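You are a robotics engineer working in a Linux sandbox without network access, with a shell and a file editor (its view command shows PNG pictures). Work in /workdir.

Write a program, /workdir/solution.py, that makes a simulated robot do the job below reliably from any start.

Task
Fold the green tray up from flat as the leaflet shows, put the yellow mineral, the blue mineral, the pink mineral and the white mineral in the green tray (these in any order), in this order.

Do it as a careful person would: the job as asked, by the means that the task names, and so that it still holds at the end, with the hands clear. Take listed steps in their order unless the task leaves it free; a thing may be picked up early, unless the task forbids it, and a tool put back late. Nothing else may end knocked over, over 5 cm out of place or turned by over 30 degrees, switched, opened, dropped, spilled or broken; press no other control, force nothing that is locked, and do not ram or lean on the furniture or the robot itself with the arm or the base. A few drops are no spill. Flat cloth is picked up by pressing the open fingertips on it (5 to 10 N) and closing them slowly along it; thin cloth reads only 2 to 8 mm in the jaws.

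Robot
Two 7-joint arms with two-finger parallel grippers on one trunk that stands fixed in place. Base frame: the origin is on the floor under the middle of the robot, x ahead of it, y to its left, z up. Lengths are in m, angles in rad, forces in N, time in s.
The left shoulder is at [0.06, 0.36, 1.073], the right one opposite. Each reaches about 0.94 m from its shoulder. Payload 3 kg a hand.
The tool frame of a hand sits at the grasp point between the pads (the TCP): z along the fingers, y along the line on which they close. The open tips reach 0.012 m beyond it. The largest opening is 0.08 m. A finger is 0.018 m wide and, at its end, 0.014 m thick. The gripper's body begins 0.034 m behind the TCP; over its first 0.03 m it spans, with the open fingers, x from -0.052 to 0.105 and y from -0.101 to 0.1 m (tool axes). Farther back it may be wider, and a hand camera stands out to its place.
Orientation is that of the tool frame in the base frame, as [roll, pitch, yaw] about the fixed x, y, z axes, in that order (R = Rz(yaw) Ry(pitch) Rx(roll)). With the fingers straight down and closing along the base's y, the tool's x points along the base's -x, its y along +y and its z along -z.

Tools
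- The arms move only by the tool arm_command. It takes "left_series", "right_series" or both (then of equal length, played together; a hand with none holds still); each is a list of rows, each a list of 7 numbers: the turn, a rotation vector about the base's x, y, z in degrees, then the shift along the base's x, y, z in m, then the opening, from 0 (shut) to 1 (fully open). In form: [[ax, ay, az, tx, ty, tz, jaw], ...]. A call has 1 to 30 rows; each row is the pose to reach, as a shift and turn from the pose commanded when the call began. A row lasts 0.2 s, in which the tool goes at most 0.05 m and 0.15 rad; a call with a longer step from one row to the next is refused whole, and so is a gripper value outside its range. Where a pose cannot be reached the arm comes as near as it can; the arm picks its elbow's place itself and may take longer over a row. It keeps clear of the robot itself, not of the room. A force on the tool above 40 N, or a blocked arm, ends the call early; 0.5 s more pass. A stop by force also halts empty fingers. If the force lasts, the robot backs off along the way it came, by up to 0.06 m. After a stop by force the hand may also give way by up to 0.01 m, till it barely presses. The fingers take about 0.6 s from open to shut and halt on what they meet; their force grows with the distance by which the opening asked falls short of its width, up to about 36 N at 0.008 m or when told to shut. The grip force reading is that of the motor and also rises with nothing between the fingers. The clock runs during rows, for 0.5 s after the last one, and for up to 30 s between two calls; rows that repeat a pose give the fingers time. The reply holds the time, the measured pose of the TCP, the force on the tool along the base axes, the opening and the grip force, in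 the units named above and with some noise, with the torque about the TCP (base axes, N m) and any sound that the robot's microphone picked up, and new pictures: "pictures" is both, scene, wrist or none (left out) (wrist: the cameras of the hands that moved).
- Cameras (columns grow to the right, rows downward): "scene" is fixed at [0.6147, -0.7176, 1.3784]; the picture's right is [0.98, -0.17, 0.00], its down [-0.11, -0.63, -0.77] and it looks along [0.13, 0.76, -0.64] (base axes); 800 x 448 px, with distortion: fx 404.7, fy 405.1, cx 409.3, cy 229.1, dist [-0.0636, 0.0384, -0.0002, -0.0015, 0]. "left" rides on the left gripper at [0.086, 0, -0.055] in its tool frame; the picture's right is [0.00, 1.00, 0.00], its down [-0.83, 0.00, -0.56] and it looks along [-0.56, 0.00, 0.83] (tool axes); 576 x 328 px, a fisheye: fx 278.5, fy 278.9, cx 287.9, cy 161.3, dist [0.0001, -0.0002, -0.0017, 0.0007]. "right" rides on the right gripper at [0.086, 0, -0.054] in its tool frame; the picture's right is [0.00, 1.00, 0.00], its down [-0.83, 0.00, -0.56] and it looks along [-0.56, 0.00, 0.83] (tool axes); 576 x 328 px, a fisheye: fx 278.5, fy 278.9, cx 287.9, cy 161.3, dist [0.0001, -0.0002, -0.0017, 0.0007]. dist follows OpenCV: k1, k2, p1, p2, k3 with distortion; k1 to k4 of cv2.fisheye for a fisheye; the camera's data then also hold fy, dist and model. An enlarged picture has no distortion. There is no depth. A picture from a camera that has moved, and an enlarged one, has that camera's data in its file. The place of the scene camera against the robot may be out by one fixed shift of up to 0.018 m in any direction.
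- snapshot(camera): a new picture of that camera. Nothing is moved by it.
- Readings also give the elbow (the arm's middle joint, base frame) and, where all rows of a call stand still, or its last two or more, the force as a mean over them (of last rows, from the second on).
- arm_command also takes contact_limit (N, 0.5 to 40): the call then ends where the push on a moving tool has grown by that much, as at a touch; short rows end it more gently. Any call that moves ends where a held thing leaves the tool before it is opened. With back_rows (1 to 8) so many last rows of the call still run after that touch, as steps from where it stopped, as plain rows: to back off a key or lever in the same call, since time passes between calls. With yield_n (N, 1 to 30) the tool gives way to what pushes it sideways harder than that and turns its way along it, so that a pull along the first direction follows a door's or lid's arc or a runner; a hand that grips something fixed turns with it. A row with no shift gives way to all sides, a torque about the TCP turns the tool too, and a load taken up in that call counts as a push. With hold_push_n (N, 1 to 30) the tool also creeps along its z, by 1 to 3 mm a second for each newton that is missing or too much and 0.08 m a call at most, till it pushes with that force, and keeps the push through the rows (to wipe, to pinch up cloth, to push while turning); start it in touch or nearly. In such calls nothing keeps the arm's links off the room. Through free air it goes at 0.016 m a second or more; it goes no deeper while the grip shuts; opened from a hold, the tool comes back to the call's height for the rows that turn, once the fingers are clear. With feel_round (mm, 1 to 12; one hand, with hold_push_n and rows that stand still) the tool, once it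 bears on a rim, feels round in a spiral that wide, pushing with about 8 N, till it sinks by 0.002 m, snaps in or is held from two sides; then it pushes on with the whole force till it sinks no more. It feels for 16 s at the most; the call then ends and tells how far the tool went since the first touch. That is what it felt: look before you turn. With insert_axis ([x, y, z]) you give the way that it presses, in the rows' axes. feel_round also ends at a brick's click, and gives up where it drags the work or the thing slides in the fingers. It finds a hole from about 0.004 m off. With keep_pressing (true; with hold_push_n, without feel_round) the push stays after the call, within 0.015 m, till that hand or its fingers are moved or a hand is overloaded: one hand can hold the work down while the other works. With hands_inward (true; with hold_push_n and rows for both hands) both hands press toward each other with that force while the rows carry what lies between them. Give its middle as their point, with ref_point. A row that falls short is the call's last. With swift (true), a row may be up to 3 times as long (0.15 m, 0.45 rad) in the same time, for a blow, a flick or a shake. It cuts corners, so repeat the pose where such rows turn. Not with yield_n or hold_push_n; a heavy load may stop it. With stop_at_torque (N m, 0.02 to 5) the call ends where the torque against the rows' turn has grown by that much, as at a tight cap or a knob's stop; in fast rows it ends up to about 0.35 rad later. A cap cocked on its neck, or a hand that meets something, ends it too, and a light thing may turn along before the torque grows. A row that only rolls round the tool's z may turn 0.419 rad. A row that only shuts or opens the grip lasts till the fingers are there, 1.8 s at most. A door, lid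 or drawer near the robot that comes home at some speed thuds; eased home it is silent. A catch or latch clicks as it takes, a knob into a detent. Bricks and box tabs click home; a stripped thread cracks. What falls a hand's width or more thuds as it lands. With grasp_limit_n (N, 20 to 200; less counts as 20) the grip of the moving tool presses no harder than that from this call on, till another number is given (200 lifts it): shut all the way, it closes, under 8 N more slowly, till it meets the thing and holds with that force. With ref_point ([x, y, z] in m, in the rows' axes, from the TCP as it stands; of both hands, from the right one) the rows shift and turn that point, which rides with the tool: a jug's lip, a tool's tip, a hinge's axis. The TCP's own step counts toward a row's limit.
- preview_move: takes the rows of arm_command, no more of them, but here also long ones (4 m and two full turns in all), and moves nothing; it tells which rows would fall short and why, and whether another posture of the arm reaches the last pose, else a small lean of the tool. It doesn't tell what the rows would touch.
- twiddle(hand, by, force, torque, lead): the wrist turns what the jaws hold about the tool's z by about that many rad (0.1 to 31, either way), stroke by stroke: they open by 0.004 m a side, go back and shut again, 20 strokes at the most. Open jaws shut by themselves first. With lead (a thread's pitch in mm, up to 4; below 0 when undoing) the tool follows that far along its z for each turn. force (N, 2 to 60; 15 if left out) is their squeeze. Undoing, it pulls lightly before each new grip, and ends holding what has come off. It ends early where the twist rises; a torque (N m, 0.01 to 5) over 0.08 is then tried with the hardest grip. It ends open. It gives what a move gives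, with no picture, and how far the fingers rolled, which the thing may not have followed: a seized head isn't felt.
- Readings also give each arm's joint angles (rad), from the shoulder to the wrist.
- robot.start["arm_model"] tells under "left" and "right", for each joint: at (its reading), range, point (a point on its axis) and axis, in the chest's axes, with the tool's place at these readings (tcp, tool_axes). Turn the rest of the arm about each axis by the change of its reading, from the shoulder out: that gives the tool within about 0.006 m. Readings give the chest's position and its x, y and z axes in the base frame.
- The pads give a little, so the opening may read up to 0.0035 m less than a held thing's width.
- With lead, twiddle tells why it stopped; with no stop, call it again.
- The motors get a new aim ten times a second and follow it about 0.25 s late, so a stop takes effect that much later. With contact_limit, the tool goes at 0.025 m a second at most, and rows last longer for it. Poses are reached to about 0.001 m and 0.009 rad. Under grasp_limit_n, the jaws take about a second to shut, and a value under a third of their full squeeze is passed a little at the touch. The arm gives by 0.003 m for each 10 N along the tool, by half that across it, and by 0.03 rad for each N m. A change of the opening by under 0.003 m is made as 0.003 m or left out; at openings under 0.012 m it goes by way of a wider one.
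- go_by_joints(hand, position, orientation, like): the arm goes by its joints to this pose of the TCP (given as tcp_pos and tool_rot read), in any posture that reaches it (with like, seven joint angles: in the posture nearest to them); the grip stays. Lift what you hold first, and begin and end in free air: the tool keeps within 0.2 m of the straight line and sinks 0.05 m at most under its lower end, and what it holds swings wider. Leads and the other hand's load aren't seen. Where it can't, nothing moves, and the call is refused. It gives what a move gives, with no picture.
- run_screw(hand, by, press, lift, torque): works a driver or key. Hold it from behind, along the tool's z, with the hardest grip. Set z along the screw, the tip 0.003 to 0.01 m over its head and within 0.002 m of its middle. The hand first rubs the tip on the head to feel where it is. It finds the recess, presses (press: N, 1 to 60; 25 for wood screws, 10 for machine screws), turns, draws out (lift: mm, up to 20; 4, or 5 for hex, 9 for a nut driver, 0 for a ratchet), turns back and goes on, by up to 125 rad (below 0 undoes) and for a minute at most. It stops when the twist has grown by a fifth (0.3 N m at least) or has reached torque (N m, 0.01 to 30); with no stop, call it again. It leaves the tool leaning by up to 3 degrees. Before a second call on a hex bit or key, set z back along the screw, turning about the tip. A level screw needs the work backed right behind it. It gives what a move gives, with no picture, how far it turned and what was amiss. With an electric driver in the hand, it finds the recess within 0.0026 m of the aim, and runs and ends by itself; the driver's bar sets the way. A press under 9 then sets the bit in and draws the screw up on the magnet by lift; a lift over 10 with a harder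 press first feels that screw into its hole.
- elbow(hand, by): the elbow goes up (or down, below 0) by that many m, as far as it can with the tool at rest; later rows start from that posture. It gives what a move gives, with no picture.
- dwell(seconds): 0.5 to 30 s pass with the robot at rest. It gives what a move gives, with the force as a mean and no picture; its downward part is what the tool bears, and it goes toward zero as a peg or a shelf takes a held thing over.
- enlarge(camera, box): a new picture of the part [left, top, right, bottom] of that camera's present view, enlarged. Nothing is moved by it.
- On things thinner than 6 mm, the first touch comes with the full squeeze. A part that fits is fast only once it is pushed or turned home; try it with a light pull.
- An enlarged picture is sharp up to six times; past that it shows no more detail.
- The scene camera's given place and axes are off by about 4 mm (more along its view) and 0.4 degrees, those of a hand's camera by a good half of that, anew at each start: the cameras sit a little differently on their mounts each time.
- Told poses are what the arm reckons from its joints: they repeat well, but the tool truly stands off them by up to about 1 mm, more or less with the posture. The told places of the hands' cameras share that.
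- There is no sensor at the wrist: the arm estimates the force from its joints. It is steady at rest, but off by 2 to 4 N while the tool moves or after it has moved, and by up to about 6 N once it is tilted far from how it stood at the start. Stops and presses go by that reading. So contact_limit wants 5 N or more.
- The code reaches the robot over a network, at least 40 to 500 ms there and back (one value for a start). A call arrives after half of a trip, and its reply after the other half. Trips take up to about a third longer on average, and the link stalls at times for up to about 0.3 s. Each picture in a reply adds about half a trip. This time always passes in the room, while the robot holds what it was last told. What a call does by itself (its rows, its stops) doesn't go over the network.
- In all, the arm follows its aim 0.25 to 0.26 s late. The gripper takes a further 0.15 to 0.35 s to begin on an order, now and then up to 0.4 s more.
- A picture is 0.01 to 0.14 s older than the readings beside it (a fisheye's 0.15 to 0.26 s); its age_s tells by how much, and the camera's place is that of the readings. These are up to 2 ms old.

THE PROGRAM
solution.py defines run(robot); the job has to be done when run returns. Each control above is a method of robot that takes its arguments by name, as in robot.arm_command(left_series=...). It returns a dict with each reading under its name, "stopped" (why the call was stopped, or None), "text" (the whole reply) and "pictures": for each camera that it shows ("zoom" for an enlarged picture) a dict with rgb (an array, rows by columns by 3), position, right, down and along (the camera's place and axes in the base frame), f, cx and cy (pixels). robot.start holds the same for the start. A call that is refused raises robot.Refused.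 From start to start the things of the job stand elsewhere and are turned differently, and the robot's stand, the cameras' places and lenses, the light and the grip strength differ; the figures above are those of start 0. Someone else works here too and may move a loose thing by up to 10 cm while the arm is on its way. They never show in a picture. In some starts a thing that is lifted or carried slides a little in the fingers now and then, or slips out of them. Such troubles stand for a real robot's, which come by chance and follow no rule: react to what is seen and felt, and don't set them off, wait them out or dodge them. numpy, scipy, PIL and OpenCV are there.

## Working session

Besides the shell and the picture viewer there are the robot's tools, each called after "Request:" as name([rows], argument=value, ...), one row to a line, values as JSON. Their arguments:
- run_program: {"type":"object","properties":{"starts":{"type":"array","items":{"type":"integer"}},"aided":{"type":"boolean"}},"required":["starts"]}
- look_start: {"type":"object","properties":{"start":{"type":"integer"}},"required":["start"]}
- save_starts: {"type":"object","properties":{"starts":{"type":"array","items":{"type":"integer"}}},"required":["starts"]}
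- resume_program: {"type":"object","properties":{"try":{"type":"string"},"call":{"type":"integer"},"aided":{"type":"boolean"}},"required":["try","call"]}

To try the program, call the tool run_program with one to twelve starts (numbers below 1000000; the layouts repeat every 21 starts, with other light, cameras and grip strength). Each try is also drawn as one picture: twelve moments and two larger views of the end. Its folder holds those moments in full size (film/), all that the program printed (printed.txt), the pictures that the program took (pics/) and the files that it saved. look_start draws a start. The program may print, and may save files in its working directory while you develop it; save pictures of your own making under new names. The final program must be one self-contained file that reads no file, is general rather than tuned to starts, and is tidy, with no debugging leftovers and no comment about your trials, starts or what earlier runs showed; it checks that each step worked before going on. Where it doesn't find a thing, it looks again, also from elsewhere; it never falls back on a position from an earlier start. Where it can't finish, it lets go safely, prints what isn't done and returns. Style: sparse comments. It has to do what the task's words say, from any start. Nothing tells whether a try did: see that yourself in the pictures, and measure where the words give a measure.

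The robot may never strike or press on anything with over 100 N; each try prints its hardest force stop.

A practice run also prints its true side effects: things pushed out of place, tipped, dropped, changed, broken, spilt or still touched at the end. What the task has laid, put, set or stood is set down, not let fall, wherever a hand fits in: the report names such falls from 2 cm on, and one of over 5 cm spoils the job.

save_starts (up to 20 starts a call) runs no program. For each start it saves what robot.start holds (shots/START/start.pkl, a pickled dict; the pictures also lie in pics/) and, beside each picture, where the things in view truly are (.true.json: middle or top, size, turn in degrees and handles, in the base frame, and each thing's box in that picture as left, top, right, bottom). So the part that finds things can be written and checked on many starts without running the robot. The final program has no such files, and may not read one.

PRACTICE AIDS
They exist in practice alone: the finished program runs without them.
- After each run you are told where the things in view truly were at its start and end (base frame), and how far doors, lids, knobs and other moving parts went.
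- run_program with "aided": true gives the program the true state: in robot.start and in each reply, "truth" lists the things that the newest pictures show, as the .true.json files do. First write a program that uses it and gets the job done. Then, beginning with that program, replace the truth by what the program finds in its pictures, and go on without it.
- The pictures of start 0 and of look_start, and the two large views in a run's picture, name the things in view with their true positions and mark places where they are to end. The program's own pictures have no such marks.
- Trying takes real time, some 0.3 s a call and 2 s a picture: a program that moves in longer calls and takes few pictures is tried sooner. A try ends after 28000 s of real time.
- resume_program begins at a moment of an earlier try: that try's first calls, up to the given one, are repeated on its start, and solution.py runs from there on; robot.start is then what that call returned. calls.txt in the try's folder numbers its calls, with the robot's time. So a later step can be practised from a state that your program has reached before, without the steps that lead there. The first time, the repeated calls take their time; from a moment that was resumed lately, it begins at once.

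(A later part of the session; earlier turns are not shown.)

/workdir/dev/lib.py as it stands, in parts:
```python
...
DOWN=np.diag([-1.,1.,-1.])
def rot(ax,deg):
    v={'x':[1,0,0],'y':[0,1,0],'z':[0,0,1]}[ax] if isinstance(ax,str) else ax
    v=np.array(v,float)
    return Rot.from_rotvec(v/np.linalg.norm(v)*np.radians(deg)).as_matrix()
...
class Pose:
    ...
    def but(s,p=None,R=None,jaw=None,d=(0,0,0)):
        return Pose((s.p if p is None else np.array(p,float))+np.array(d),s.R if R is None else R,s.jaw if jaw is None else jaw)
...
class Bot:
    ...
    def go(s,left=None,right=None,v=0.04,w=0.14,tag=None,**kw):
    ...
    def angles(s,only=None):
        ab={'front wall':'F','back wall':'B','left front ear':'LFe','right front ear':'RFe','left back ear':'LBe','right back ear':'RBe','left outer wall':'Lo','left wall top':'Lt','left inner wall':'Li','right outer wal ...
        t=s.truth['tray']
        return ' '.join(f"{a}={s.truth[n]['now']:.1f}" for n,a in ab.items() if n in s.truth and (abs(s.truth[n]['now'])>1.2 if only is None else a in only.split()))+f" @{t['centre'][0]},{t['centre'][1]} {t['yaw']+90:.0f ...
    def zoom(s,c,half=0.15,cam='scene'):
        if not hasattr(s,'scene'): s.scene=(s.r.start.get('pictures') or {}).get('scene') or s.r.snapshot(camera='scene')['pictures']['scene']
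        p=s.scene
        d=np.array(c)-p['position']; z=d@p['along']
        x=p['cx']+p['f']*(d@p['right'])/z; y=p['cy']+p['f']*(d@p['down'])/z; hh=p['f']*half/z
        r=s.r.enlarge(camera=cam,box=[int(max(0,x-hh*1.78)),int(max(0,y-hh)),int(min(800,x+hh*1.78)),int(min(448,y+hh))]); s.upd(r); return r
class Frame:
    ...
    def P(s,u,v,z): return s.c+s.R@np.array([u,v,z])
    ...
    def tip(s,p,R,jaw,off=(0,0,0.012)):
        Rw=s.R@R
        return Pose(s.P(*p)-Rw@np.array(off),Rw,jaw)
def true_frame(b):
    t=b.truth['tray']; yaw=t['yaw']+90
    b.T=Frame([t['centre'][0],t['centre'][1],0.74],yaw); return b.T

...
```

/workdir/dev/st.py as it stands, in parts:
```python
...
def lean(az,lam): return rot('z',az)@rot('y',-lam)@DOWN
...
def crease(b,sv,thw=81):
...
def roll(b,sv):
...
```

```bash
cd /workdir; cat dev/st.py; cat dev/e1.py; cat dev/cam.py
```

```text
def hand(side): return 'left' if side<0 else 'right'
def lean(az,lam): return rot('z',az)@rot('y',-lam)@DOWN
def stand(T,u,v,z,az,lam,jaw): R=lean(az,lam); return T.tip((u,v,z),R,jaw,corner(R,jaw))
def finger(T,u,v,z,az,lam,jaw=0.1): return T.tip((u,v,z),lean(az,lam),jaw,toe)
def hold(b,h,P,depth=0.010,via=()):
    b.go(**{h:[*via,P.but(d=(0,0,0.06)),P.but(d=(0,0,0.012))]}); b.go(**{h:P.but(d=(0,0,-depth))},v=0.004)
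def walls(b):
    T=true_frame(b); V=-0.04; VH=-0.005
    def arc(side,th,lam,u0=0.0615,Lf=0.048,pre=0):
        u,z=flap(th,lam,np.interp(th,[0,50,120],[0.026 if side<0 else 0.011,0.011,0.009]),Lf); A=np.radians(th)
        return finger(T,side*(u0-u-pre*np.sin(A)),V,z+pre*np.cos(A)*(th>90),0 if side<0 else 180,lam)
    def over(side,t): return arc(side,t,25 if side<0 else np.interp(t,[30,90],[3,25]),pre=np.interp(t,[30,60,136],[0,0.003,0.009]))
    hold(b,'right',stand(T,0.089,V,0.003,180,8,0.7),0.008,[T.tip((0.06,0,0.1),HR(90),1)])
    out=T.R@np.array([-0.03,0,0])
    b.go(left=[finger(T,-0.15,V,0.1,0,25),finger(T,-0.14,V,0.02,0,25)])
    b.go(left=[arc(-1,0,25).but(d=out),arc(-1,0,25)],v=0.01)
    def big(th): return arc(-1,th,np.interp(th,[10,45],[25,42]),-0.0615,0.171)
    b.go(left=[big(t) for t in range(0,56,5)]+[big(58)]*2,v=0.012); b.r.dwell(seconds=8)
    b.go(left=[big(t) for t in range(55,-1,-5)]+[big(0).but(d=out)],v=0.02)
    b.go(right=[stand(T,0.089,V,0.02,180,8,0.7),stand(T,0.06,V,0.05,180,0,0.7)],v=0.01)
    T=true_frame(b)
    hold(b,'right',stand(T,0.015,VH,0.003,180,5,0.7),0.009)
    b.go(left=[over(-1,t) for t in [*range(0,71,5),60,45,30,20]],v=0.008)
    b.go(right=[stand(T,0.015,VH,0.015,180,5,0.7),stand(T,0.035,VH,0.015,180,8,0.7)],v=0.01); b.go(right=stand(T,0.035,VH,-0.007,180,8,0.7),v=0.004)
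    b.go(left=[over(-1,t) for t in range(21,137,5)]+[over(-1,136)]*2,v=0.008,tag='F'); b.r.dwell(seconds=10)
    b.go(left=[arc(-1,t,25) for t in range(130,59,-10)],v=0.01)
    T=true_frame(b)
    b.go(left=arc(-1,60,25).but(d=(0,0,0.05)),right=stand(T,0.035,VH,0.06,180,0,0.7))
    b.go(right=over(1,25).but(d=-out/2+[0,0,0.05]))
    hold(b,'left',stand(T,-0.03,VH,0.003,0,5,0.7))
    b.go(right=over(1,25).but(d=-out/2+[0,0,0.005])); b.go(right=over(1,25).but(d=-out/5),v=0.004)
    b.go(right=[over(1,t) for t in range(26,137,5)]+[over(1,136)]*2,v=0.008,tag='B'); b.r.dwell(seconds=10)
    b.go(right=[arc(1,t,25) for t in range(130,59,-10)],v=0.01)
    b.go(left=stand(T,-0.03,VH,0.1,0,5,0.7),right=arc(1,60,25).but(d=(0,0,0.1)),tag='walls')
def pinch_pose(T,v,az,thw,jaw,r=0.038):
    A=np.radians(thw); return T.tip((-0.0615-r*np.cos(A),v,0.0015+r*np.sin(A)),rot('y',thw-90)@lean(az,0),jaw,(0,0,0))
def pinch(b,h,T,v,az,thw):
    b.go(**{h:[pinch_pose(T,v,az,thw,0.4,0.11),pinch_pose(T,v,az,thw,0.4,0.07)]}); b.go(**{h:pinch_pose(T,v,az,thw,0.4)},v=0.012)
    b.go(**{h:[pinch_pose(T,v,az,thw,0)]*3},tag='pinch')
def unpinch(b,h,T,v,az,thw):
    b.go(**{h:[pinch_pose(T,v,az,thw,0.4)]*3+[pinch_pose(T,v,az,thw,0.4,0.11)]},v=0.02)
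def move(b,G,thw=81):
    T=true_frame(b); up=(0,0,0.012)
    b.go(right=Pose((0.58,-0.3,0.92),rot('z',90)@DOWN,0))
    pinch(b,'left',T,0,-90,thw)
    b.go(left=[pinch_pose(T,0,-90,thw,0).but(d=up),pinch_pose(G,0,-90,thw,0).but(d=up)],v=0.012,w=0.08,tag='carried')
    b.go(left=pinch_pose(G,0,-90,thw,0),v=0.005); unpinch(b,'left',G,0,-90,thw); print(b.angles())
def crease(b,sv,thw=81):
    T=true_frame(b); w,h=('left','right') if sv>0 else ('right','left'); az=-90*sv; lift=np.array([0,0,0.035])
    def at(th,dz=0,dv=0):
        u,z=flap(th,20,0.016,np.interp(th,[0,30],[0.102,0.1])); return finger(T,0,sv*(0.093-u+dv),z+dz,az,20,0)
    b.go(**{w:at(0,0.13,0.025),h:pinch_pose(T,-sv*0.02,-az,thw,0.4,0.13)})
    pinch(b,h,T,-sv*0.02,-az,thw); P=b.cmd[h]
    b.go(**{h:P.but(d=lift),w:at(0,0.06,0.025)},v=0.015,tag='lifted')
    b.go(**{w:[at(0,0.035,0.02),at(0,0.035)]},v=0.01)
    S=np.linspace(0,1,8)[1:]
    b.go(**{h:[P.but(d=lift*(1-s)-[0,0,0.002*s]) for s in S],w:[at(30*s,0.035*(1-s)) for s in S]},v=0.01,tag='down')
    b.go(**{w:[at(t) for t in range(35,76,5)]},v=0.01,tag='crease'); b.r.dwell(seconds=5)
    b.go(**{w:[at(t) for t in range(65,14,-10)]+[at(15,0.01,0.02),at(15,0.1,0.02)]},v=0.02)
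    unpinch(b,h,T,-sv*0.02,-az,thw); print(b.angles())
def roll(b,sv):
    T=true_frame(b); w,h=('left','right') if sv>0 else ('right','left')
    def fork(v,z,lam,g): return T.tip((0,sv*v,z),rot('x',-sv*lam)@DOWN,g/0.08,(0,-sv*g/2,0.012))
    def dirv(a): return np.array([np.cos(np.radians(a)),np.sin(np.radians(a))])
    def at(al,ga,lam,g,r=0.031):
        be=(ga-al)/2; p=np.array([0.093,0.0015])+0.048*dirv(al)+0.006*dirv(al+be)+r*dirv(ga)+0.0015*dirv(ga-90)
        if ga<180-lam: p=p+0.012*dirv(-lam)*np.clip((180-lam-ga)/30,0,1)
        return fork(p[0],p[1],lam,g)
    b.go(**{w:fork(0.205,0.13,5,0.04),h:stand(T,0,-sv*0.08,0.13,90*sv,0,0.85)})
    hold(b,h,stand(T,0,-sv*0.055,0.003,90*sv,0,0.85),0.006)
    b.go(**{w:fork(0.205,0.035,5,0.04)})
    path=[(25,40,5),(45,65,5),(65,92,10),(80,115,20),(88,135,25),(91,155,25),(91,175,25),(91,190,22)]
    for k,(al,ga,lam) in enumerate(path):
        b.go(**{w:at(al,ga,lam,0.04)},v=0.008,tag=f'{al},{ga}' if k>2 else None)
    b.go(**{h:[stand(T,0,-sv*0.055,0.06,90*sv,0,0.85),stand(T,0,-sv*0.15,0.13,90*sv,0,0.85)]},v=0.02)
    for z,lam,g in ((0.036,12,0.036),(0.026,3,0.032),(0.022,0,0.025),(0.02,0,0.018),(0.02,0,0.012),(0.02,0,0.0)):
        gg=max(g,0.008)
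        b.go(**{w:[fork(0.0945-gg*np.cos(np.radians(lam)),z,lam,gg).but(jaw=g/0.08)]*3},v=0.005,tag=f'g{g}')
    b.go(**{w:[b.cmd[w].but(jaw=0.4)]*3+[b.cmd[w].but(jaw=0.4,d=(0,0,0.08))]},tag='open',pictures='wrist')
def ears(b,sv,thw=82):
    T=true_frame(b); w,h=('left','right') if sv>0 else ('right','left'); az=-90*sv
    b.go(**{w:finger(T,0,sv*0.16,0.13,az,12,0),h:stand(T,0,-sv*0.12,0.13,-az,0,0.85)})
    hold(b,h,stand(T,0,-sv*0.045,0.003,-az,0,0.85),0.009)
    for su in (-1,1):
        A=np.radians(thw); d=np.array([su*np.cos(A),0,np.sin(A)]); n=np.array([-su*np.sin(A),0,np.cos(A)]); y=np.array([0,sv,0])
        def at(phi,gap=0,z=0.026):
            p=np.radians(phi); e=np.cos(p)*y+np.sin(p)*n; m=np.sin(p)*y-np.cos(p)*n
            c=np.array([su*0.0615,sv*0.0896,0])+0.03*d+0.034*e+m*(0.0015+0.013*abs(m[0])+0.0089*abs(m[1])+gap)
            return T.tip((c[0],c[1],z),lean(az,12),0)
        b.go(**{w:[at(0,0.012,0.09),at(0,0.012)]})
        b.go(**{w:[at(p) for p in range(0,156,5)]},v=0.008,tag='ear'); b.r.dwell(seconds=10)
        b.go(**{w:[at(p) for p in range(140,59,-20)]+[at(60,0,0.09)]},v=0.015)
    b.go(**{h:stand(T,0,-sv*0.045,0.1,-az,0,0.85)},tag='ears')
def job(robot,b):
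    walls(b); move(b,Frame([0.62,-0.04,0.74],0)); ears(b,-1); ears(b,1)
    T=true_frame(b)
    b.go(left=finger(T,0,0.2,0.2,-90,12,1),right=finger(T,0,-0.2,0.2,90,12,1),pictures='both')
    crease(b,1); roll(b,1)
def project(pic,P):
    d=np.asarray(P,float)-pic['position']
    x,y,z=d@pic['right'],d@pic['down'],d@pic['along']
    k=pic.get('dist'); model=pic.get('model')
    if model=='fisheye':
        r=np.hypot(x,y)+1e-12; t=np.arctan2(r,z); t2=t*t
        s=t*(1+t2*(k[0]+t2*(k[1]+t2*(k[2]+t2*k[3]))))/r
        a,b=x*s,y*s; ok=t<1.12
    else:
        ok=z>0.02; z=np.where(ok,z,1.); a,b=x/z,y/z; r2=a*a+b*b; ok=ok&(r2<2.0)
        if k is not None and model=='radial':
            s=1+r2*(k[0]+r2*(k[1]+r2*k[4]))
            a,b=a*s+2*k[2]*a*b+k[3]*(r2+2*a*a),b*s+k[2]*(r2+2*b*b)+2*k[3]*a*b
    u=pic['cx']+pic['f']*a; v=pic['cy']+pic.get('fy',pic['f'])*b
    h,w=pic['rgb'].shape[:2]
    return u,v,ok&(u>=0)&(v>=0)&(u<=w-1)&(v<=h-1)
def sample(pic,P,img=None):
    u,v,ok=project(pic,P)
    out=cv2.remap(pic['rgb'] if img is None else img,u.astype(np.float32),v.astype(np.float32),cv2.INTER_LINEAR)
    return out,ok
```

```bash
cd /workdir; cat runs/029_start16/printed.txt | cut -c1-260; tail -22 runs/029_start16/calls.txt | cut -c1-260; ls runs/029_start16 runs/029_start16/pics
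```

```text
[F] t=96.2 L e=-2.2,-0.7,4.1 F=-8,-1,7 g=8.2 | F=140.6 B=23.8 LFe=-12.3 RFe=-12.3 @0.583,-0.015 -44 t0
[B] t=123.8 R e=3.4,0.2,5.1 F=7,-1,8 g=7.1 | F=83.9 B=141.3 LBe=-13.7 RBe=-13.7 @0.584,-0.016 -44 t0
[walls] t=138.3 L e=-1.4,0.5,-0.6 F=-0,-1,-2 g=55.4 R e=0.5,-0.4,0.8 F=-2,0,0 g=7.1 | F=83.9 B=84.8 LBe=-7.4 RBe=-7.4 @0.584,-0.016 -44 t0
[pinch] t=146.9 L e=-1.3,-0.8,-0.2 F=-1,0,-0 g=2.7 | F=81.2 B=84.7 LBe=-7.4 RBe=-7.4 @0.584,-0.014 -44 t0
[carried] t=149.8 L e=-0.8,-0.9,-0.3 F=-0,-0,-0 g=2.7 | F=75.0 B=84.7 LBe=-7.4 RBe=-7.4 @0.619,-0.038 0 t5
F=80.7 B=84.7 RBe=-7.4 @0.619,-0.038 0 t0
[ear] t=168.7 R e=-0.5,-0.7,1.2 F=2,-1,1 g=0.0 | F=86.7 B=84.6 RFe=164.2 LBe=-7.4 @0.621,-0.039 1 t0
[ear] t=192.5 R e=-0.9,0.4,0.8 F=0,1,-1 g=0.0 | F=86.5 B=80.9 RFe=98.3 LBe=-7.4 RBe=152.7 @0.621,-0.039 0 t0
[ears] t=207.7 L e=-1.5,0.6,-0.3 F=-1,1,0 g=67.7 | F=84.1 B=78.8 RFe=98.3 LBe=-7.4 RBe=90.5 @0.62,-0.039 0 t0
[ear] t=224.2 L e=-1.2,0.5,-0.1 F=-0,1,-1 g=0.0 | F=84.8 B=78.8 LFe=162.6 RFe=98.3 RBe=90.5 @0.622,-0.038 0 t0
[ear] t=247.9 L e=-1.7,0.7,0.2 F=-3,-0,0 g=0.0 | F=84.7 B=84.8 LFe=96.7 RFe=98.3 LBe=154.9 RBe=90.5 @0.622,-0.038 0 t0
[ears] t=263.6 R e=0.3,0.2,0.6 F=1,-0,-1 g=67.8 | F=84.3 B=84.8 LFe=96.7 RFe=98.3 LBe=92.4 RBe=90.5 @0.622,-0.038 0 t0
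[pinch] t=272.0 R e=-0.3,-0.1,0.4 F=0,2,-1 g=2.7 | F=81.1 B=84.7 LFe=96.7 RFe=98.3 LBe=92.4 RBe=90.4 @0.622,-0.039 0 t0
[lifted] t=273.7 L e=-0.8,0.1,-0.6 F=-2,-1,-1 g=0.0 R e=-0.3,0.6,1.3 F=1,1,-3 g=2.7 | F=72.2 B=84.7 LFe=96.7 RFe=98.3 LBe=92.4 RBe=90.4 @0.621,-0.038 0 t9
[down] t=277.6 L e=-0.3,2.5,0.8 F=-1,6,-2 g=0.0 R e=-0.4,-1.6,2.1 F=-2,-6,6 g=2.7 | F=81.4 B=84.7 LFe=96.7 RFe=98.2 LBe=92.4 RBe=90.4 Lo=12.6 Lt=14.3 Li=13.2 @0.622,-0.041 -1 t0
[crease] t=280.1 L e=-1.5,0.5,-0.2 F=-2,2,-1 g=0.0 | F=81.1 B=84.7 LFe=96.7 RFe=98.2 LBe=92.4 RBe=90.4 Lo=64.7 Lt=16.4 Li=6.7 @0.622,-0.039 -1 t0
F=80.9 B=84.7 LFe=96.7 RFe=98.2 LBe=92.4 RBe=90.4 Lo=35.1 Lt=8.4 Li=1.4 @0.622,-0.038 0 t0
[80,115] t=305.6 L e=-1.1,0.3,0.0 F=-2,2,0 g=40.1 | F=80.9 B=84.7 LFe=96.7 RFe=98.2 LBe=92.4 RBe=90.4 Lo=88.7 Lt=13.2 Li=4.5 @0.622,-0.038 0 t0
[88,135] t=306.9 L e=-0.9,1.8,-0.7 F=-2,4,1 g=39.8 | F=80.8 B=84.3 LFe=102.2 RFe=98.2 LBe=112.5 RBe=90.4 Lo=92.1 Lt=28.4 Li=12.1 @0.622,-0.038 0 t0
[91,155] t=308.2 L e=-1.2,1.1,0.3 F=-0,4,1 g=39.9 | F=80.8 B=84.3 LFe=102.7 RFe=98.2 LBe=114.2 RBe=90.4 Lo=92.2 Lt=48.3 Li=11.6 @0.622,-0.038 0 t0
[91,175] t=309.4 L e=-1.2,0.4,1.4 F=-2,1,4 g=40.5 | F=80.8 B=84.3 LFe=101.0 RFe=98.2 LBe=112.6 RBe=90.4 Lo=91.9 Lt=64.7 Li=11.5 @0.622,-0.038 0 t0
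[91,190] t=310.3 L e=-0.6,0.3,2.9 F=-2,-1,5 g=40.6 | F=81.5 B=84.2 LFe=99.9 RFe=98.2 LBe=107.3 RBe=90.4 Lo=91.6 Lt=75.5 Li=12.3 @0.622,-0.038 0 t0
[g0.036] t=314.6 L e=-0.5,0.0,2.2 F=-2,-1,6 g=35.7 | F=82.4 B=84.4 LFe=97.7 RFe=98.2 LBe=100.9 RBe=90.4 Lo=91.3 Lt=69.7 Li=48.1 @0.622,-0.039 0 t0
[g0.032] t=316.1 L e=-1.5,0.4,0.9 F=-1,-0,4 g=32.0 | F=84.5 B=84.5 LFe=92.6 RFe=98.2 LBe=92.6 RBe=90.3 Lo=89.8 Lt=89.6 Li=46.4 @0.622,-0.039 0 t0
[g0.025] t=317.9 L e=-1.0,-0.2,0.6 F=-1,-0,3 g=25.3 | F=85.3 B=85.3 LFe=89.8 RFe=98.1 LBe=89.8 RBe=90.3 Lo=88.4 Lt=94.7 Li=56.1 @0.623,-0.04 0 t0
[ABORT g0.018] t=319.9 L e=0.0,0.0,0.0 F=-1,1,0 g=13.3 STOP:stopped in row 3 (left hand): the held thing left the tool; the commanded p | F=84.3 B=85.2 LFe=90.1 RFe=98.0 LBe=90.0 RBe=90.2 Lo=90.2 Lt=72.0 Li=99.2 @0.622,-0.04 0 t0
98 280.1 s arm_command
99 285.9 s dwell
100 289.2 s arm_command
101 291.3 s arm_command
102 294.5 s arm_command
103 296.0 s arm_command
104 297.7 s arm_command
105 299.1 s arm_command
106 300.6 s arm_command
107 302.3 s arm_command
108 303.9 s arm_command
109 305.6 s arm_command
110 306.9 s arm_command
111 308.2 s arm_command
112 309.4 s arm_command
113 310.3 s arm_command
114 313.0 s arm_command
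115 314.6 s arm_command
116 316.1 s arm_command
117 317.9 s arm_command
118 319.9 s arm_command
119 320.1 s snapshot
runs/029_start16:
calls.txt
film
film.png
pics
printed.txt
solution.py

runs/029_start16/pics:
119_left.json
119_left.png
119_right.json
119_right.png
119_scene.json
119_scene.png
151_scene.json
151_scene.png
```

```bash
cd /workdir; cat > dev/e2.py <<'EOF'
def job(robot,b):
    T=true_frame(b); sv=1; w='left'
    def fork(v,z,lam,g): return T.tip((0,sv*v,z),rot('x',-sv*lam)@DOWN,g/0.08,(0,-sv*g/2,0.012))
    for z,lam,g in ((0.02,0,0.018),(0.02,0,0.012),(0.02,0,0.0)):
        gg=max(g,0.008)
        try: b.go(**{w:[fork(0.0945-gg*np.cos(np.radians(lam)),z,lam,gg).but(jaw=g/0.08)]*3},v=0.005,tag=f'g{g}')
        except Abort: pass
        print([l for l in b.last['text'].split('\n') if not l.startswith(('left_','right_','left j','right j','chest'))], b.last['left_finger_force'], list(b.last.keys()) if g==0 else '')
    b.go(**{w:[b.cmd[w].but(jaw=0.4)]*3+[b.cmd[w].but(jaw=0.4,d=(0,0,0.08))]},tag='open',pictures='wrist')
    robot.dwell(seconds=5); b.zoom(T.P(0,0.05,0.02),0.08); print(b.angles())
    crease(b,-1)
    try: roll(b,-1)
    except Abort: print(b.last['text'][-600:])
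EOF
sh dev/mk.sh dev/lib.py dev/st.py dev/e2.py; cat dev/mk.sh
```

```text
ok
#!/bin/bash
cd /workdir; cat "$@" > solution.py; python3 -m py_compile solution.py && echo ok
```

Request:
resume_program(try="029_start16", call=117, aided=true)

```text
start 16: the program ran to its end; ended at 388 s after 36 calls; force stops 0; side effects: sp tray right side is still touched; sp tray right inner is still touched; picture: runs/030_start16/film.png
truly, at the start (base frame, m): green tray middle [0.737, -0.031, 0.741], turned -95.0 degrees; yellow mineral middle [0.653, 0.224, 0.758], turned -118.0 degrees; green tray inside top [0.741, -0.031, 0.743], turned -95.0 degrees; blue mineral middle [0.816, 0.25, 0.759], turned -109.0 degrees; pink mineral middle [0.602, -0.316, 0.759], turned -114.0 degrees; white mineral middle [0.791, -0.348, 0.759], turned -101.0 degrees; green tray right front ear middle [0.642, -0.14, 0.741], turned to 0.0 degrees (shut 90.0, open 0.0); green tray left inner wall middle [0.752, 0.141, 0.741], turned to 0.0 degrees (shut 90.0, open 0.0); green tray left front ear middle [0.663, 0.093, 0.741], turned to 0.0 degrees (shut 90.0, open 0.0); green tray left wall top middle [0.749, 0.114, 0.741], turned to 0.0 degrees (shut 90.0, open 0.0); green tray left outer wall middle [0.747, 0.086, 0.741], turned to 0.0 degrees (shut 90.0, open 0.0); green tray right inner wall middle [0.722, -0.202, 0.741], turned to 0.0 degrees (shut 90.0, open 0.0); green tray right wall top middle [0.724, -0.175, 0.741], turned to 0.0 degrees (shut 90.0, open 0.0); green tray right outer wall middle [0.726, -0.148, 0.741], turned to 0.0 degrees (shut 90.0, open 0.0); green tray front wall middle [0.651, -0.023, 0.741], turned to 0.0 degrees (shut 90.0,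 open 0.0); green tray left back ear middle [0.831, 0.079, 0.741], turned to 0.0 degrees (shut 90.0, open 0.0)
truly, at the end (base frame, m): green tray middle [0.625, -0.048, 0.741], turned -90.0 degrees; yellow mineral middle [0.653, 0.224, 0.758], turned -118.0 degrees; green tray inside top [0.629, -0.048, 0.743], turned -90.0 degrees; blue mineral middle [0.816, 0.25, 0.759], turned -109.0 degrees; pink mineral middle [0.675, -0.352, 0.759], turned -116.0 degrees; white mineral middle [0.791, -0.348, 0.759], turned -101.0 degrees; green tray right inner wall middle [0.625, -0.134, 0.768], turned to 107.2 degrees (shut 90.0, open 0.0); green tray right outer wall middle [0.625, -0.141, 0.766], turned to 89.7 degrees (shut 90.0, open 0.0); green tray right wall top middle [0.625, -0.138, 0.791], turned to 70.6 degrees (shut 90.0, open 0.0); green tray right front ear middle [0.588, -0.138, 0.767], turned to 89.5 degrees (shut 90.0, open 0.0); green tray right back ear middle [0.662, -0.138, 0.766], turned to 89.5 degrees (shut 90.0, open 0.0); green tray left inner wall middle [0.625, 0.052, 0.793], turned to 58.8 degrees (shut 90.0, open 0.0); green tray left wall top middle [0.625, 0.075, 0.782], turned to 51.0 degrees (shut 90.0, open 0.0); green tray front wall middle [0.561, -0.048, 0.765], turned to 84.2 degrees (shut 90.0, open 0.0); green tray back wall middle [0.689, -0.047, 0.765], turned to 85.1 degrees (shut 90.0, open 0.0); green tray left outer wall middle [0.625, 0.061, 0.76], turned to 51.4 degrees (shut 90.0, open 0.0)
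truly, parts that move: green tray right front ear turns from 90 (shut) to 0 (open) degrees: 0 at the start, -14.3 to 164.4 on the way, 89.5 at the end; green tray left inner wall turns from 90 (shut) to 0 (open) degrees: 0 at the start, 0 to 111.1 on the way, 58.8 at the end; green tray left front ear turns from 90 (shut) to 0 (open) degrees: 0 at the start, -14.3 to 162.6 on the way, 86.5 at the end; green tray left wall top turns from 90 (shut) to 0 (open) degrees: 0 at the start, 0 to 94.7 on the way, 51 at the end; green tray left outer wall turns from 90 (shut) to 0 (open) degrees: 0 at the start, 0 to 92.2 on the way, 51.4 at the end; green tray right inner wall turns from 90 (shut) to 0 (open) degrees: 0 at the start, 0 to 107.2 on the way, 107.2 at the end; green tray right wall top turns from 90 (shut) to 0 (open) degrees: 0 at the start, 0 to 97.1 on the way, 70.6 at the end; green tray right outer wall turns from 90 (shut) to 0 (open) degrees: 0 at the start, 0 to 92 on the way, 89.7 at the end
12.9 @0.624,-0.046 1 t0
[crease] t=347.1 R e=0.1,-0.5,0.1 F=2,-2,-1 g=0.0 | F=80.9 LFe=86.5 RFe=97.6 RBe=89.8 Lo=52.0 Lt=51.2 Li=59.0 Ro=65.3 Rt=15.9 Ri=6.6 @0.624,-0.048 0 t0
F=80.9 LFe=86.5 RFe=97.6 LBe=89.3 Lo=52.0 Lt=51.2 Li=59.0 Ro=35.4 Rt=8.1 Ri=1.4 @0.624,-0.048 0 t0
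[80,115] t=372.6 R e=-0.4,-0.2,0.2 F=-0,-2,-1 g=40.3 | LFe=86.5 RFe=97.6 LBe=89.3 RBe=89.8 Lo=52.0 Lt=51.2 Li=59.0 Ro=89.0 Rt=12.7 Ri=4.5 @0.625,-0.049 0 t0
[88,135] t=373.9 R e=0.2,-1.2,0.2 F=-0,-5,1 g=39.9 | LFe=86.5 RFe=101.7 LBe=89.3 RBe=111.4 Lo=52.0 Lt=51.2 Li=59.0 Ro=92.0 Rt=28.3 Ri=12.4 @0.625,-0.049 0 t0
[91,155] t=375.2 R e=0.1,-0.7,0.9 F=0,-4,1 g=40.1 | LFe=86.5 RFe=101.8 LBe=89.3 RBe=112.2 Lo=52.0 Lt=51.2 Li=59.0 Ro=92.0 Rt=48.5 Ri=11.4 @0.625,-0.049 0 t0
[91,175] t=376.4 R e=0.2,-0.4,1.2 F=1,-1,7 g=40.6 | LFe=86.5 RFe=99.0 LBe=89.3 RBe=107.9 Lo=52.0 Lt=51.2 Li=59.0 Ro=91.7 Rt=65.8 Ri=11.4 @0.625,-0.049 0 t0
[91,190] t=377.3 R e=0.0,-0.4,1.4 F=-0,-0,7 g=40.6 | LFe=86.5 RFe=99.3 LBe=89.3 RBe=99.5 Lo=52.0 Lt=51.2 Li=59.0 Ro=91.2 Rt=78.3 Ri=13.3 @0.625,-0.049 0 t0
[g0.036] t=381.7 R e=-0.1,0.4,0.6 F=1,0,4 g=35.9 | F=83.1 B=84.5 RFe=94.9 RBe=91.8 Lo=51.9 Lt=51.1 Li=59.0 Ro=90.6 Rt=79.4 Ri=40.9 @0.625,-0.047 0 t0
[g0.032] t=383.3 R e=0.5,-0.4,1.3 F=1,-0,3 g=32.1 | F=84.8 B=84.8 RFe=92.2 RBe=89.5 Lo=51.8 Lt=51.1 Li=59.0 Ro=89.6 Rt=91.5 Ri=44.3 @0.626,-0.048 0 t0
[g0.025] t=385.4 R e=-0.1,-0.2,0.4 F=1,2,3 g=24.0 | F=85.7 B=85.7 RFe=89.5 RBe=89.4 Lo=51.6 Lt=51.1 Li=58.9 Ro=88.5 Rt=97.1 Ri=56.1 @0.626,-0.047 0 t0
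[g0.018] t=387.2 R e=-0.2,-0.2,1.7 F=2,2,2 g=17.9 | F=84.3 B=85.3 RFe=89.2 RBe=89.3 Lo=51.4 Lt=51.0 Li=58.9 Ro=88.4 Rt=75.9 Ri=89.4 @0.626,-0.047 0 t0
[ABORT g0.012] t=388.4 R e=0.0,0.0,0.0 F=2,2,2 g=10.4 STOP:stopped in row 3 (right hand): the held thing left the tool; the commanded  | F=84.2 B=85.1 RFe=89.5 RBe=89.5 Lo=51.4 Lt=51.0 Li=58.8 Ro=89.7 Rt=70.5 Ri=107.2 @0.625,-0.048 0 t0
6235, -0.1374, 0.7722]
right_tool_rot: [3.136, -0.002, -3.142]
right_wrist_force: [1.5, 1.5, 2.3]
right_mean force: [1.7, 1.51, 2.41]
right_ft_torque: [-0.22, 0.3, 0.08]
right_finger_gap: 0.0104
right_finger_force: 4.3
right_joint angles: [0.222, 0.663, 0.148, 1.97, -0.173, 0.52, 0.489]
right_elbow: [0.3099, -0.291, 1.2719]
right joints allow a turn about the tool's z of: [2.269, -4.712]
chest position: [0.0001, -0.0001, 1.0731]
chest axes: [[1.0, 0.0, 0.0], [0.0, 1.0, 0.0], [0.0, 0.0, 1.0]]
stopped in row 3 (right hand): the held thing left the tool; the commanded pose is now the measured one
```

```bash
cd /workdir; head -12 runs/030_start16/printed.txt | cut -c1-900; ls runs/030_start16/pics; cat runs/030_start16/calls.txt | tail -38 | head -10
```

```text
[ABORT g0.018] t=320.1 L e=0.0,0.0,0.0 F=-1,1,2 g=18.2 STOP:stopped in row 3 (left hand): the held thing left the tool; the commanded p | F=84.3 B=85.1 LFe=89.3 RFe=97.9 LBe=89.4 RBe=90.1 Lo=88.6 Lt=83.4 Li=82.0 @0.624,-0.041 0 t0
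['time: 320.1', 'stopped in row 3 (left hand): the held thing left the tool; the commanded pose is now the measured one'] 1.9 
[ABORT g0.012] t=321.5 L e=0.0,0.0,0.0 F=-0,-0,-0 g=9.5 STOP:stopped in row 3 (left hand): the held thing left the tool; the commanded p | F=84.2 B=85.1 LFe=89.6 RFe=97.9 LBe=89.6 RBe=90.1 Lo=89.8 Lt=72.0 Li=108.0 @0.624,-0.042 0 t0
['time: 321.5', 'stopped in row 3 (left hand): the held thing left the tool; the commanded pose is now the measured one'] 3.7 
[g0.0] t=322.8 L e=-0.3,0.6,0.1 F=-1,-1,-1 g=9.2 | F=84.2 B=85.1 LFe=89.6 RFe=97.7 LBe=89.6 RBe=90.0 Lo=90.0 Lt=69.0 Li=111.1 @0.624,-0.04 0 t0
['time: 322.8'] 33.0 ['stopped', 'text', 'time', 'left_tcp_pos', 'left_tool_rot', 'left_wrist_force', 'left_mean force', 'left_ft_torque', 'left_finger_gap', 'left_finger_force', 'left_joint angles', 'left_elbow', 'right_tcp_pos', 'right_tool_rot', 'right_wrist_force', 'right_mean force', 'right_ft_torque', 'right_finger_gap', 'right_finger_force', 'right_joint angles', 'right_elbow', "left joints allow a turn about the tool's z of", 'chest position', 'chest axes', 'truth', 'pictures']
[open] t=324.9 L e=-0.3,0.6,-0.3 F=-0,-1,-1 g=32.3 | F=84.2 B=85.0 LFe=87.5 RFe=97.7 LBe=89.3 RBe=89.9 Lo=77.9 Lt=57.2 Li=66.1 @0.624,-0.025 0 t13
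LFe=86.5 RFe=97.6 LBe=89.3 RBe=89.8 Lo=52.2 Lt=51.2 Li=59.1 @0.624,-0.048 0 t0
[pinch] t=339.0 L e=-0.4,-0.2,0.2 F=-1,0,0 g=2.7 | F=81.1 B=85.0 LFe=86.5 RFe=97.6 LBe=89.3 Lo=52.1 Lt=51.2 Li=59.0 @0.623,-0.049 0 t0
[lifted] t=340.7 L e=-0.1,0.0,0.2 F=-1,-0,-2 g=2.7 R e=-0.1,0.1,-0.8 F=1,2,1 g=0.0 | F=72.1 LFe=86.5 RFe=97.6 LBe=89.3 Lo=52.1 Lt=51.2 Li=59.0 @0.623,-0.048 0 t9
[down] t=344.6 L e=-0.3,2.0,2.1 F=-5,6,5 g=2.7 R e=0.4,-2.7,0.2 F=1,-7,1 g=0.0 | F=81.3 LFe=86.5 RFe=97.6 RBe=89.8 Lo=52.1 Lt=51.2 Li=59.0 Ro=12.5 Rt=14.0 Ri=12.9 @0.624,-0.046 1 t0
[crease] t=347.1 R e=0.1,-0.5,0.1 F=2,-2,-1 g=0.0 | F=80.9 LFe=86.5 RFe=97.6 RBe=89.8 Lo=52.0 Lt=51.2 Li=59.0 Ro=65.3 Rt=15.9 Ri=6.6 @0.624,-0.048 0 t0
155_left.json
155_left.png
158_scene.json
158_scene.png
159_zoom.json
159_zoom.png
116 316.1 s arm_command
117 317.9 s arm_command
118 320.1 s arm_command
119 321.5 s arm_command
120 322.8 s arm_command
121 324.9 s arm_command
122 330.8 s dwell
123 331.0 s snapshot
124 331.4 s enlarge
125 334.8 s arm_command
```

View /workdir/runs/030_start16/film.png

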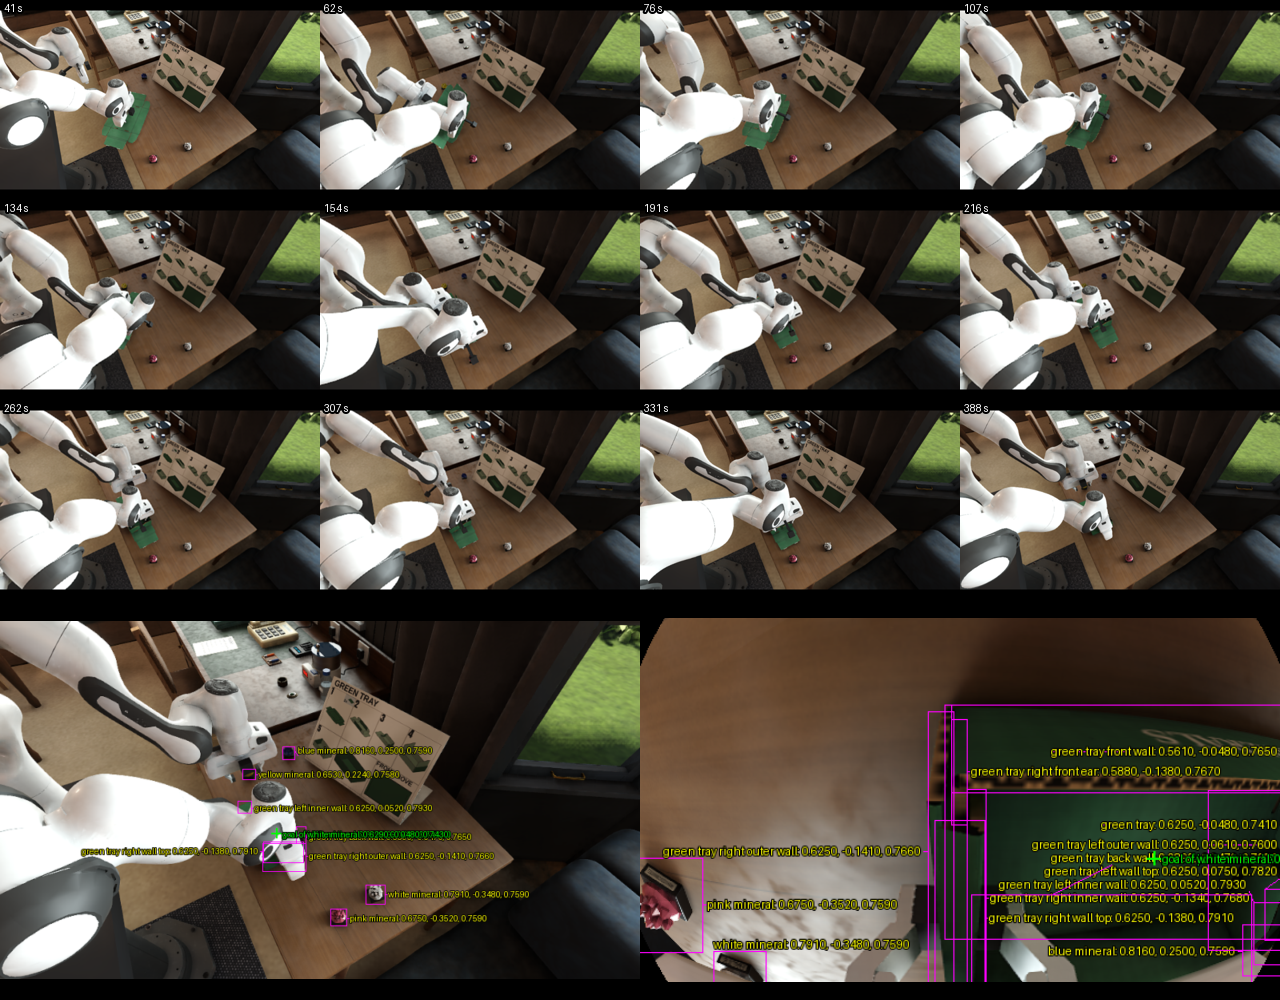

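```bash
cd /workdir; cat > dev/e2.py <<'EOF'
def job(robot,b):
    T=true_frame(b); sv=1; w='left'
    P=b.cmd[w].but(jaw=0)
    for dz in (0.002,0.004,0.006,0.008,0.011):
        try: b.go(**{w:[P.but(d=(0,0,-dz))]*2},v=0.002,tag=f'dz{dz}')
        except Abort: pass
    try: b.go(**{w:[b.cmd[w].but(jaw=0.15)]*3},tag='open12')
    except Abort: pass
    try: b.go(**{w:[b.cmd[w].but(jaw=0.3)]*3},tag='open24')
    except Abort: pass
    b.go(**{w:[b.cmd[w].but(jaw=0.5)]*3},tag='open40',pictures='wrist')
EOF
sh dev/mk.sh dev/lib.py dev/st.py dev/e2.py
```

```text
ok
```

Request:
resume_program(try="030_start16", call=120, aided=true)

```text
start 16: the program ran to its end; ended at 334 s after 8 calls; force stops 0; side effects: none; picture: runs/031_start16/film.png
truly, at the start (base frame, m): green tray middle [0.737, -0.031, 0.741], turned -95.0 degrees; yellow mineral middle [0.653, 0.224, 0.758], turned -118.0 degrees; green tray inside top [0.741, -0.031, 0.743], turned -95.0 degrees; blue mineral middle [0.816, 0.25, 0.759], turned -109.0 degrees; pink mineral middle [0.602, -0.316, 0.759], turned -114.0 degrees; white mineral middle [0.791, -0.348, 0.759], turned -101.0 degrees; green tray right front ear middle [0.642, -0.14, 0.741], turned to 0.0 degrees (shut 90.0, open 0.0); green tray left inner wall middle [0.752, 0.141, 0.741], turned to 0.0 degrees (shut 90.0, open 0.0); green tray left front ear middle [0.663, 0.093, 0.741], turned to 0.0 degrees (shut 90.0, open 0.0); green tray left wall top middle [0.749, 0.114, 0.741], turned to 0.0 degrees (shut 90.0, open 0.0); green tray left outer wall middle [0.747, 0.086, 0.741], turned to 0.0 degrees (shut 90.0, open 0.0); green tray right inner wall middle [0.722, -0.202, 0.741], turned to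 0.0 degrees (shut 90.0, open 0.0); green tray right wall top middle [0.724, -0.175, 0.741], turned to 0.0 degrees (shut 90.0, open 0.0); green tray right outer wall middle [0.726, -0.148, 0.741], turned to 0.0 degrees (shut 90.0, open 0.0); green tray front wall middle [0.651, -0.023, 0.741], turned to 0.0 degrees (shut 90.0, open 0.0); green tray left back ear middle [0.831, 0.079, 0.741], turned to 0.0 degrees (shut 90.0, open 0.0)
truly, at the end (base frame, m): green tray middle [0.626, -0.04, 0.741], turned -90.0 degrees; yellow mineral middle [0.653, 0.224, 0.758], turned -118.0 degrees; green tray inside top [0.63, -0.04, 0.743], turned -90.0 degrees; blue mineral middle [0.816, 0.25, 0.759], turned -109.0 degrees; pink mineral middle [0.602, -0.316, 0.759], turned -114.0 degrees; white mineral middle [0.791, -0.348, 0.759], turned -101.0 degrees; green tray left inner wall middle [0.626, 0.046, 0.768], turned to 107.5 degrees (shut 90.0, open 0.0); green tray left outer wall middle [0.626, 0.053, 0.766], turned to 89.6 degrees (shut 90.0, open 0.0); green tray left wall top middle [0.626, 0.05, 0.791], turned to 70.2 degrees (shut 90.0, open 0.0); green tray left front ear middle [0.588, 0.05, 0.767], turned to 89.5 degrees (shut 90.0, open 0.0); green tray left back ear middle [0.662, 0.05, 0.767], turned to 89.5 degrees (shut 90.0, open 0.0); green tray front wall middle [0.562, -0.04, 0.766], turned to 84.1 degrees (shut 90.0, open 0.0); green tray back wall middle [0.689, -0.04, 0.766], turned to 85.0 degrees (shut 90.0, open 0.0); green tray right front ear middle [0.588, -0.126, 0.767], turned to 97.7 degrees (shut 90.0, open 0.0); green tray right back ear middle [0.662, -0.13, 0.767], turned to 89.9 degrees (shut 90.0, open 0.0); green tray right wall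 top middle [0.626, -0.185, 0.742], turned to 0.0 degrees (shut 90.0, open 0.0)
truly, parts that move: green tray right front ear turns from 90 (shut) to 0 (open) degrees: 0 at the start, 0 to 98.1 on the way, 97.7 at the end; green tray left inner wall turns from 90 (shut) to 0 (open) degrees: 0 at the start, 0 to 111.2 on the way, 107.5 at the end; green tray left front ear turns from 90 (shut) to 0 (open) degrees: 0 at the start, 0 to 89.8 on the way, 89.5 at the end; green tray left wall top turns from 90 (shut) to 0 (open) degrees: 0 at the start, 0 to 94.7 on the way, 70.2 at the end; green tray left outer wall turns from 90 (shut) to 0 (open) degrees: 0 at the start, 0 to 90.3 on the way, 89.6 at the end; green tray right inner wall turns from 90 (shut) to 0 (open) degrees: 0 at the start, 0 to 0 on the way, 0 at the end; green tray right wall top turns from 90 (shut) to 0 (open) degrees: 0 at the start, 0 to 0 on the way, 0 at the end; green tray right outer wall turns from 90 (shut) to 0 (open) degrees: 0 at the start, 0 to 0 on the way, 0 at the end
[dz0.002] t=323.9 L e=0.3,-0.2,1.9 F=-1,-0,2 g=9.2 | F=84.2 B=85.1 LFe=89.6 RFe=97.7 LBe=89.6 RBe=90.0 Lo=90.0 Lt=69.0 Li=111.1 @0.624,-0.04 0 t0
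[dz0.004] t=325.1 L e=0.4,-0.4,3.7 F=-4,1,8 g=9.2 | F=84.2 B=85.1 LFe=89.6 RFe=97.7 LBe=89.6 RBe=90.0 Lo=90.1 Lt=69.0 Li=111.1 @0.624,-0.04 0 t0
[dz0.006] t=326.3 L e=0.5,-0.5,5.7 F=-5,1,12 g=9.2 | F=84.2 B=85.1 LFe=89.7 RFe=97.7 LBe=89.7 RBe=90.0 Lo=90.1 Lt=68.9 Li=111.1 @0.625,-0.04 0 t0
[dz0.008] t=327.4 L e=0.7,-0.7,7.7 F=-6,2,17 g=9.2 | F=84.2 B=85.1 LFe=89.7 RFe=97.7 LBe=89.7 RBe=90.0 Lo=90.2 Lt=68.8 Li=111.2 @0.625,-0.04 0 t0
[dz0.011] t=328.8 L e=0.7,-0.7,10.7 F=-7,3,22 g=9.2 | F=84.2 B=85.1 LFe=89.8 RFe=97.7 LBe=89.8 RBe=90.0 Lo=90.3 Lt=68.8 Li=111.2 @0.625,-0.04 0 t0
[open12] t=330.6 L e=0.7,-0.4,10.6 F=-0,-1,1 g=10.5 | F=84.1 B=85.0 LFe=89.5 RFe=97.7 LBe=89.5 RBe=89.9 Lo=89.7 Lt=70.6 Li=107.1 @0.625,-0.04 0 t0
[open24] t=332.3 L e=1.5,-0.8,10.9 F=-1,-0,0 g=23.6 | F=84.1 B=85.0 LFe=89.5 RFe=97.7 LBe=89.5 RBe=89.9 Lo=89.6 Lt=70.2 Li=107.5 @0.626,-0.04 0 t0
[open40] t=333.8 L e=1.5,-0.8,10.9 F=-1,-0,0 g=39.6 | F=84.1 B=85.0 LFe=89.5 RFe=97.7 LBe=89.5 RBe=89.9 Lo=89.6 Lt=70.2 Li=107.5 @0.626,-0.04 0 t0
```

```bash
cd /workdir; tail -3 runs/031_start16/calls.txt; cat > dev/e2.py <<'EOF'
def look(b,h,target,az,dist,pitch):
    # camera 'pitch' deg below horizontal, heading az
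    al=rot('z',az)@np.array([np.cos(np.radians(pitch)),0,-np.sin(np.radians(pitch))])
    R=rot('z',az)@rot('y',pitch-56)@DOWN
    return Pose(np.array(target)-al*dist-R@np.array([0.086,0,-0.055]),R,1)
def job(robot,b):
    T=true_frame(b); sv=1; w='left'
    b.go(left=b.cmd[w].but(d=(0,0,0.06)),v=0.01,tag='up')
    b.go(left=T.tip((0,0.25,0.15),lean(-90,12),0))
    P=look(b,'right',T.P(0,0.085,0.005),90,0.17,50)
    b.go(right=[P.but(d=(0,0,0.05)),P],pictures='wrist',tag='look')
    robot.enlarge(camera='right',box=[144,82,432,246])
    b.go(right=P.but(d=(0,-0.15,0.05)))
    Q=T.tip((0,0.090,0.053),DOWN,0)
    b.go(left=[Q.but(d=(0,0,0.06)),Q.but(d=(0,0,0.008))])
    for dz in (0.002,0.004,0.007,0.010,0.013):
        b.go(left=[Q.but(d=(0,0,-dz))]*2,v=0.003,tag=f'dz{dz}')
    print(b.last['text'])
    b.go(left=Q.but(d=(0,0,0.01)),v=0.004,tag='off')
    b.go(left=T.tip((0,0.25,0.15),lean(-90,12),0))
    b.go(right=P,pictures='wrist',tag='look')
    robot.enlarge(camera='right',box=[144,82,432,246])
EOF
sh dev/mk.sh dev/lib.py dev/st.py dev/e2.py; ls tmp pics | head -80
```

```text
126 330.6 s arm_command
127 332.3 s arm_command
128 333.8 s arm_command
ok
pics:

tmp:
k1.py
k2.py
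k3.py
m1.png
m2.png
mont.py
o2.py
ortho.py
p1.py
```

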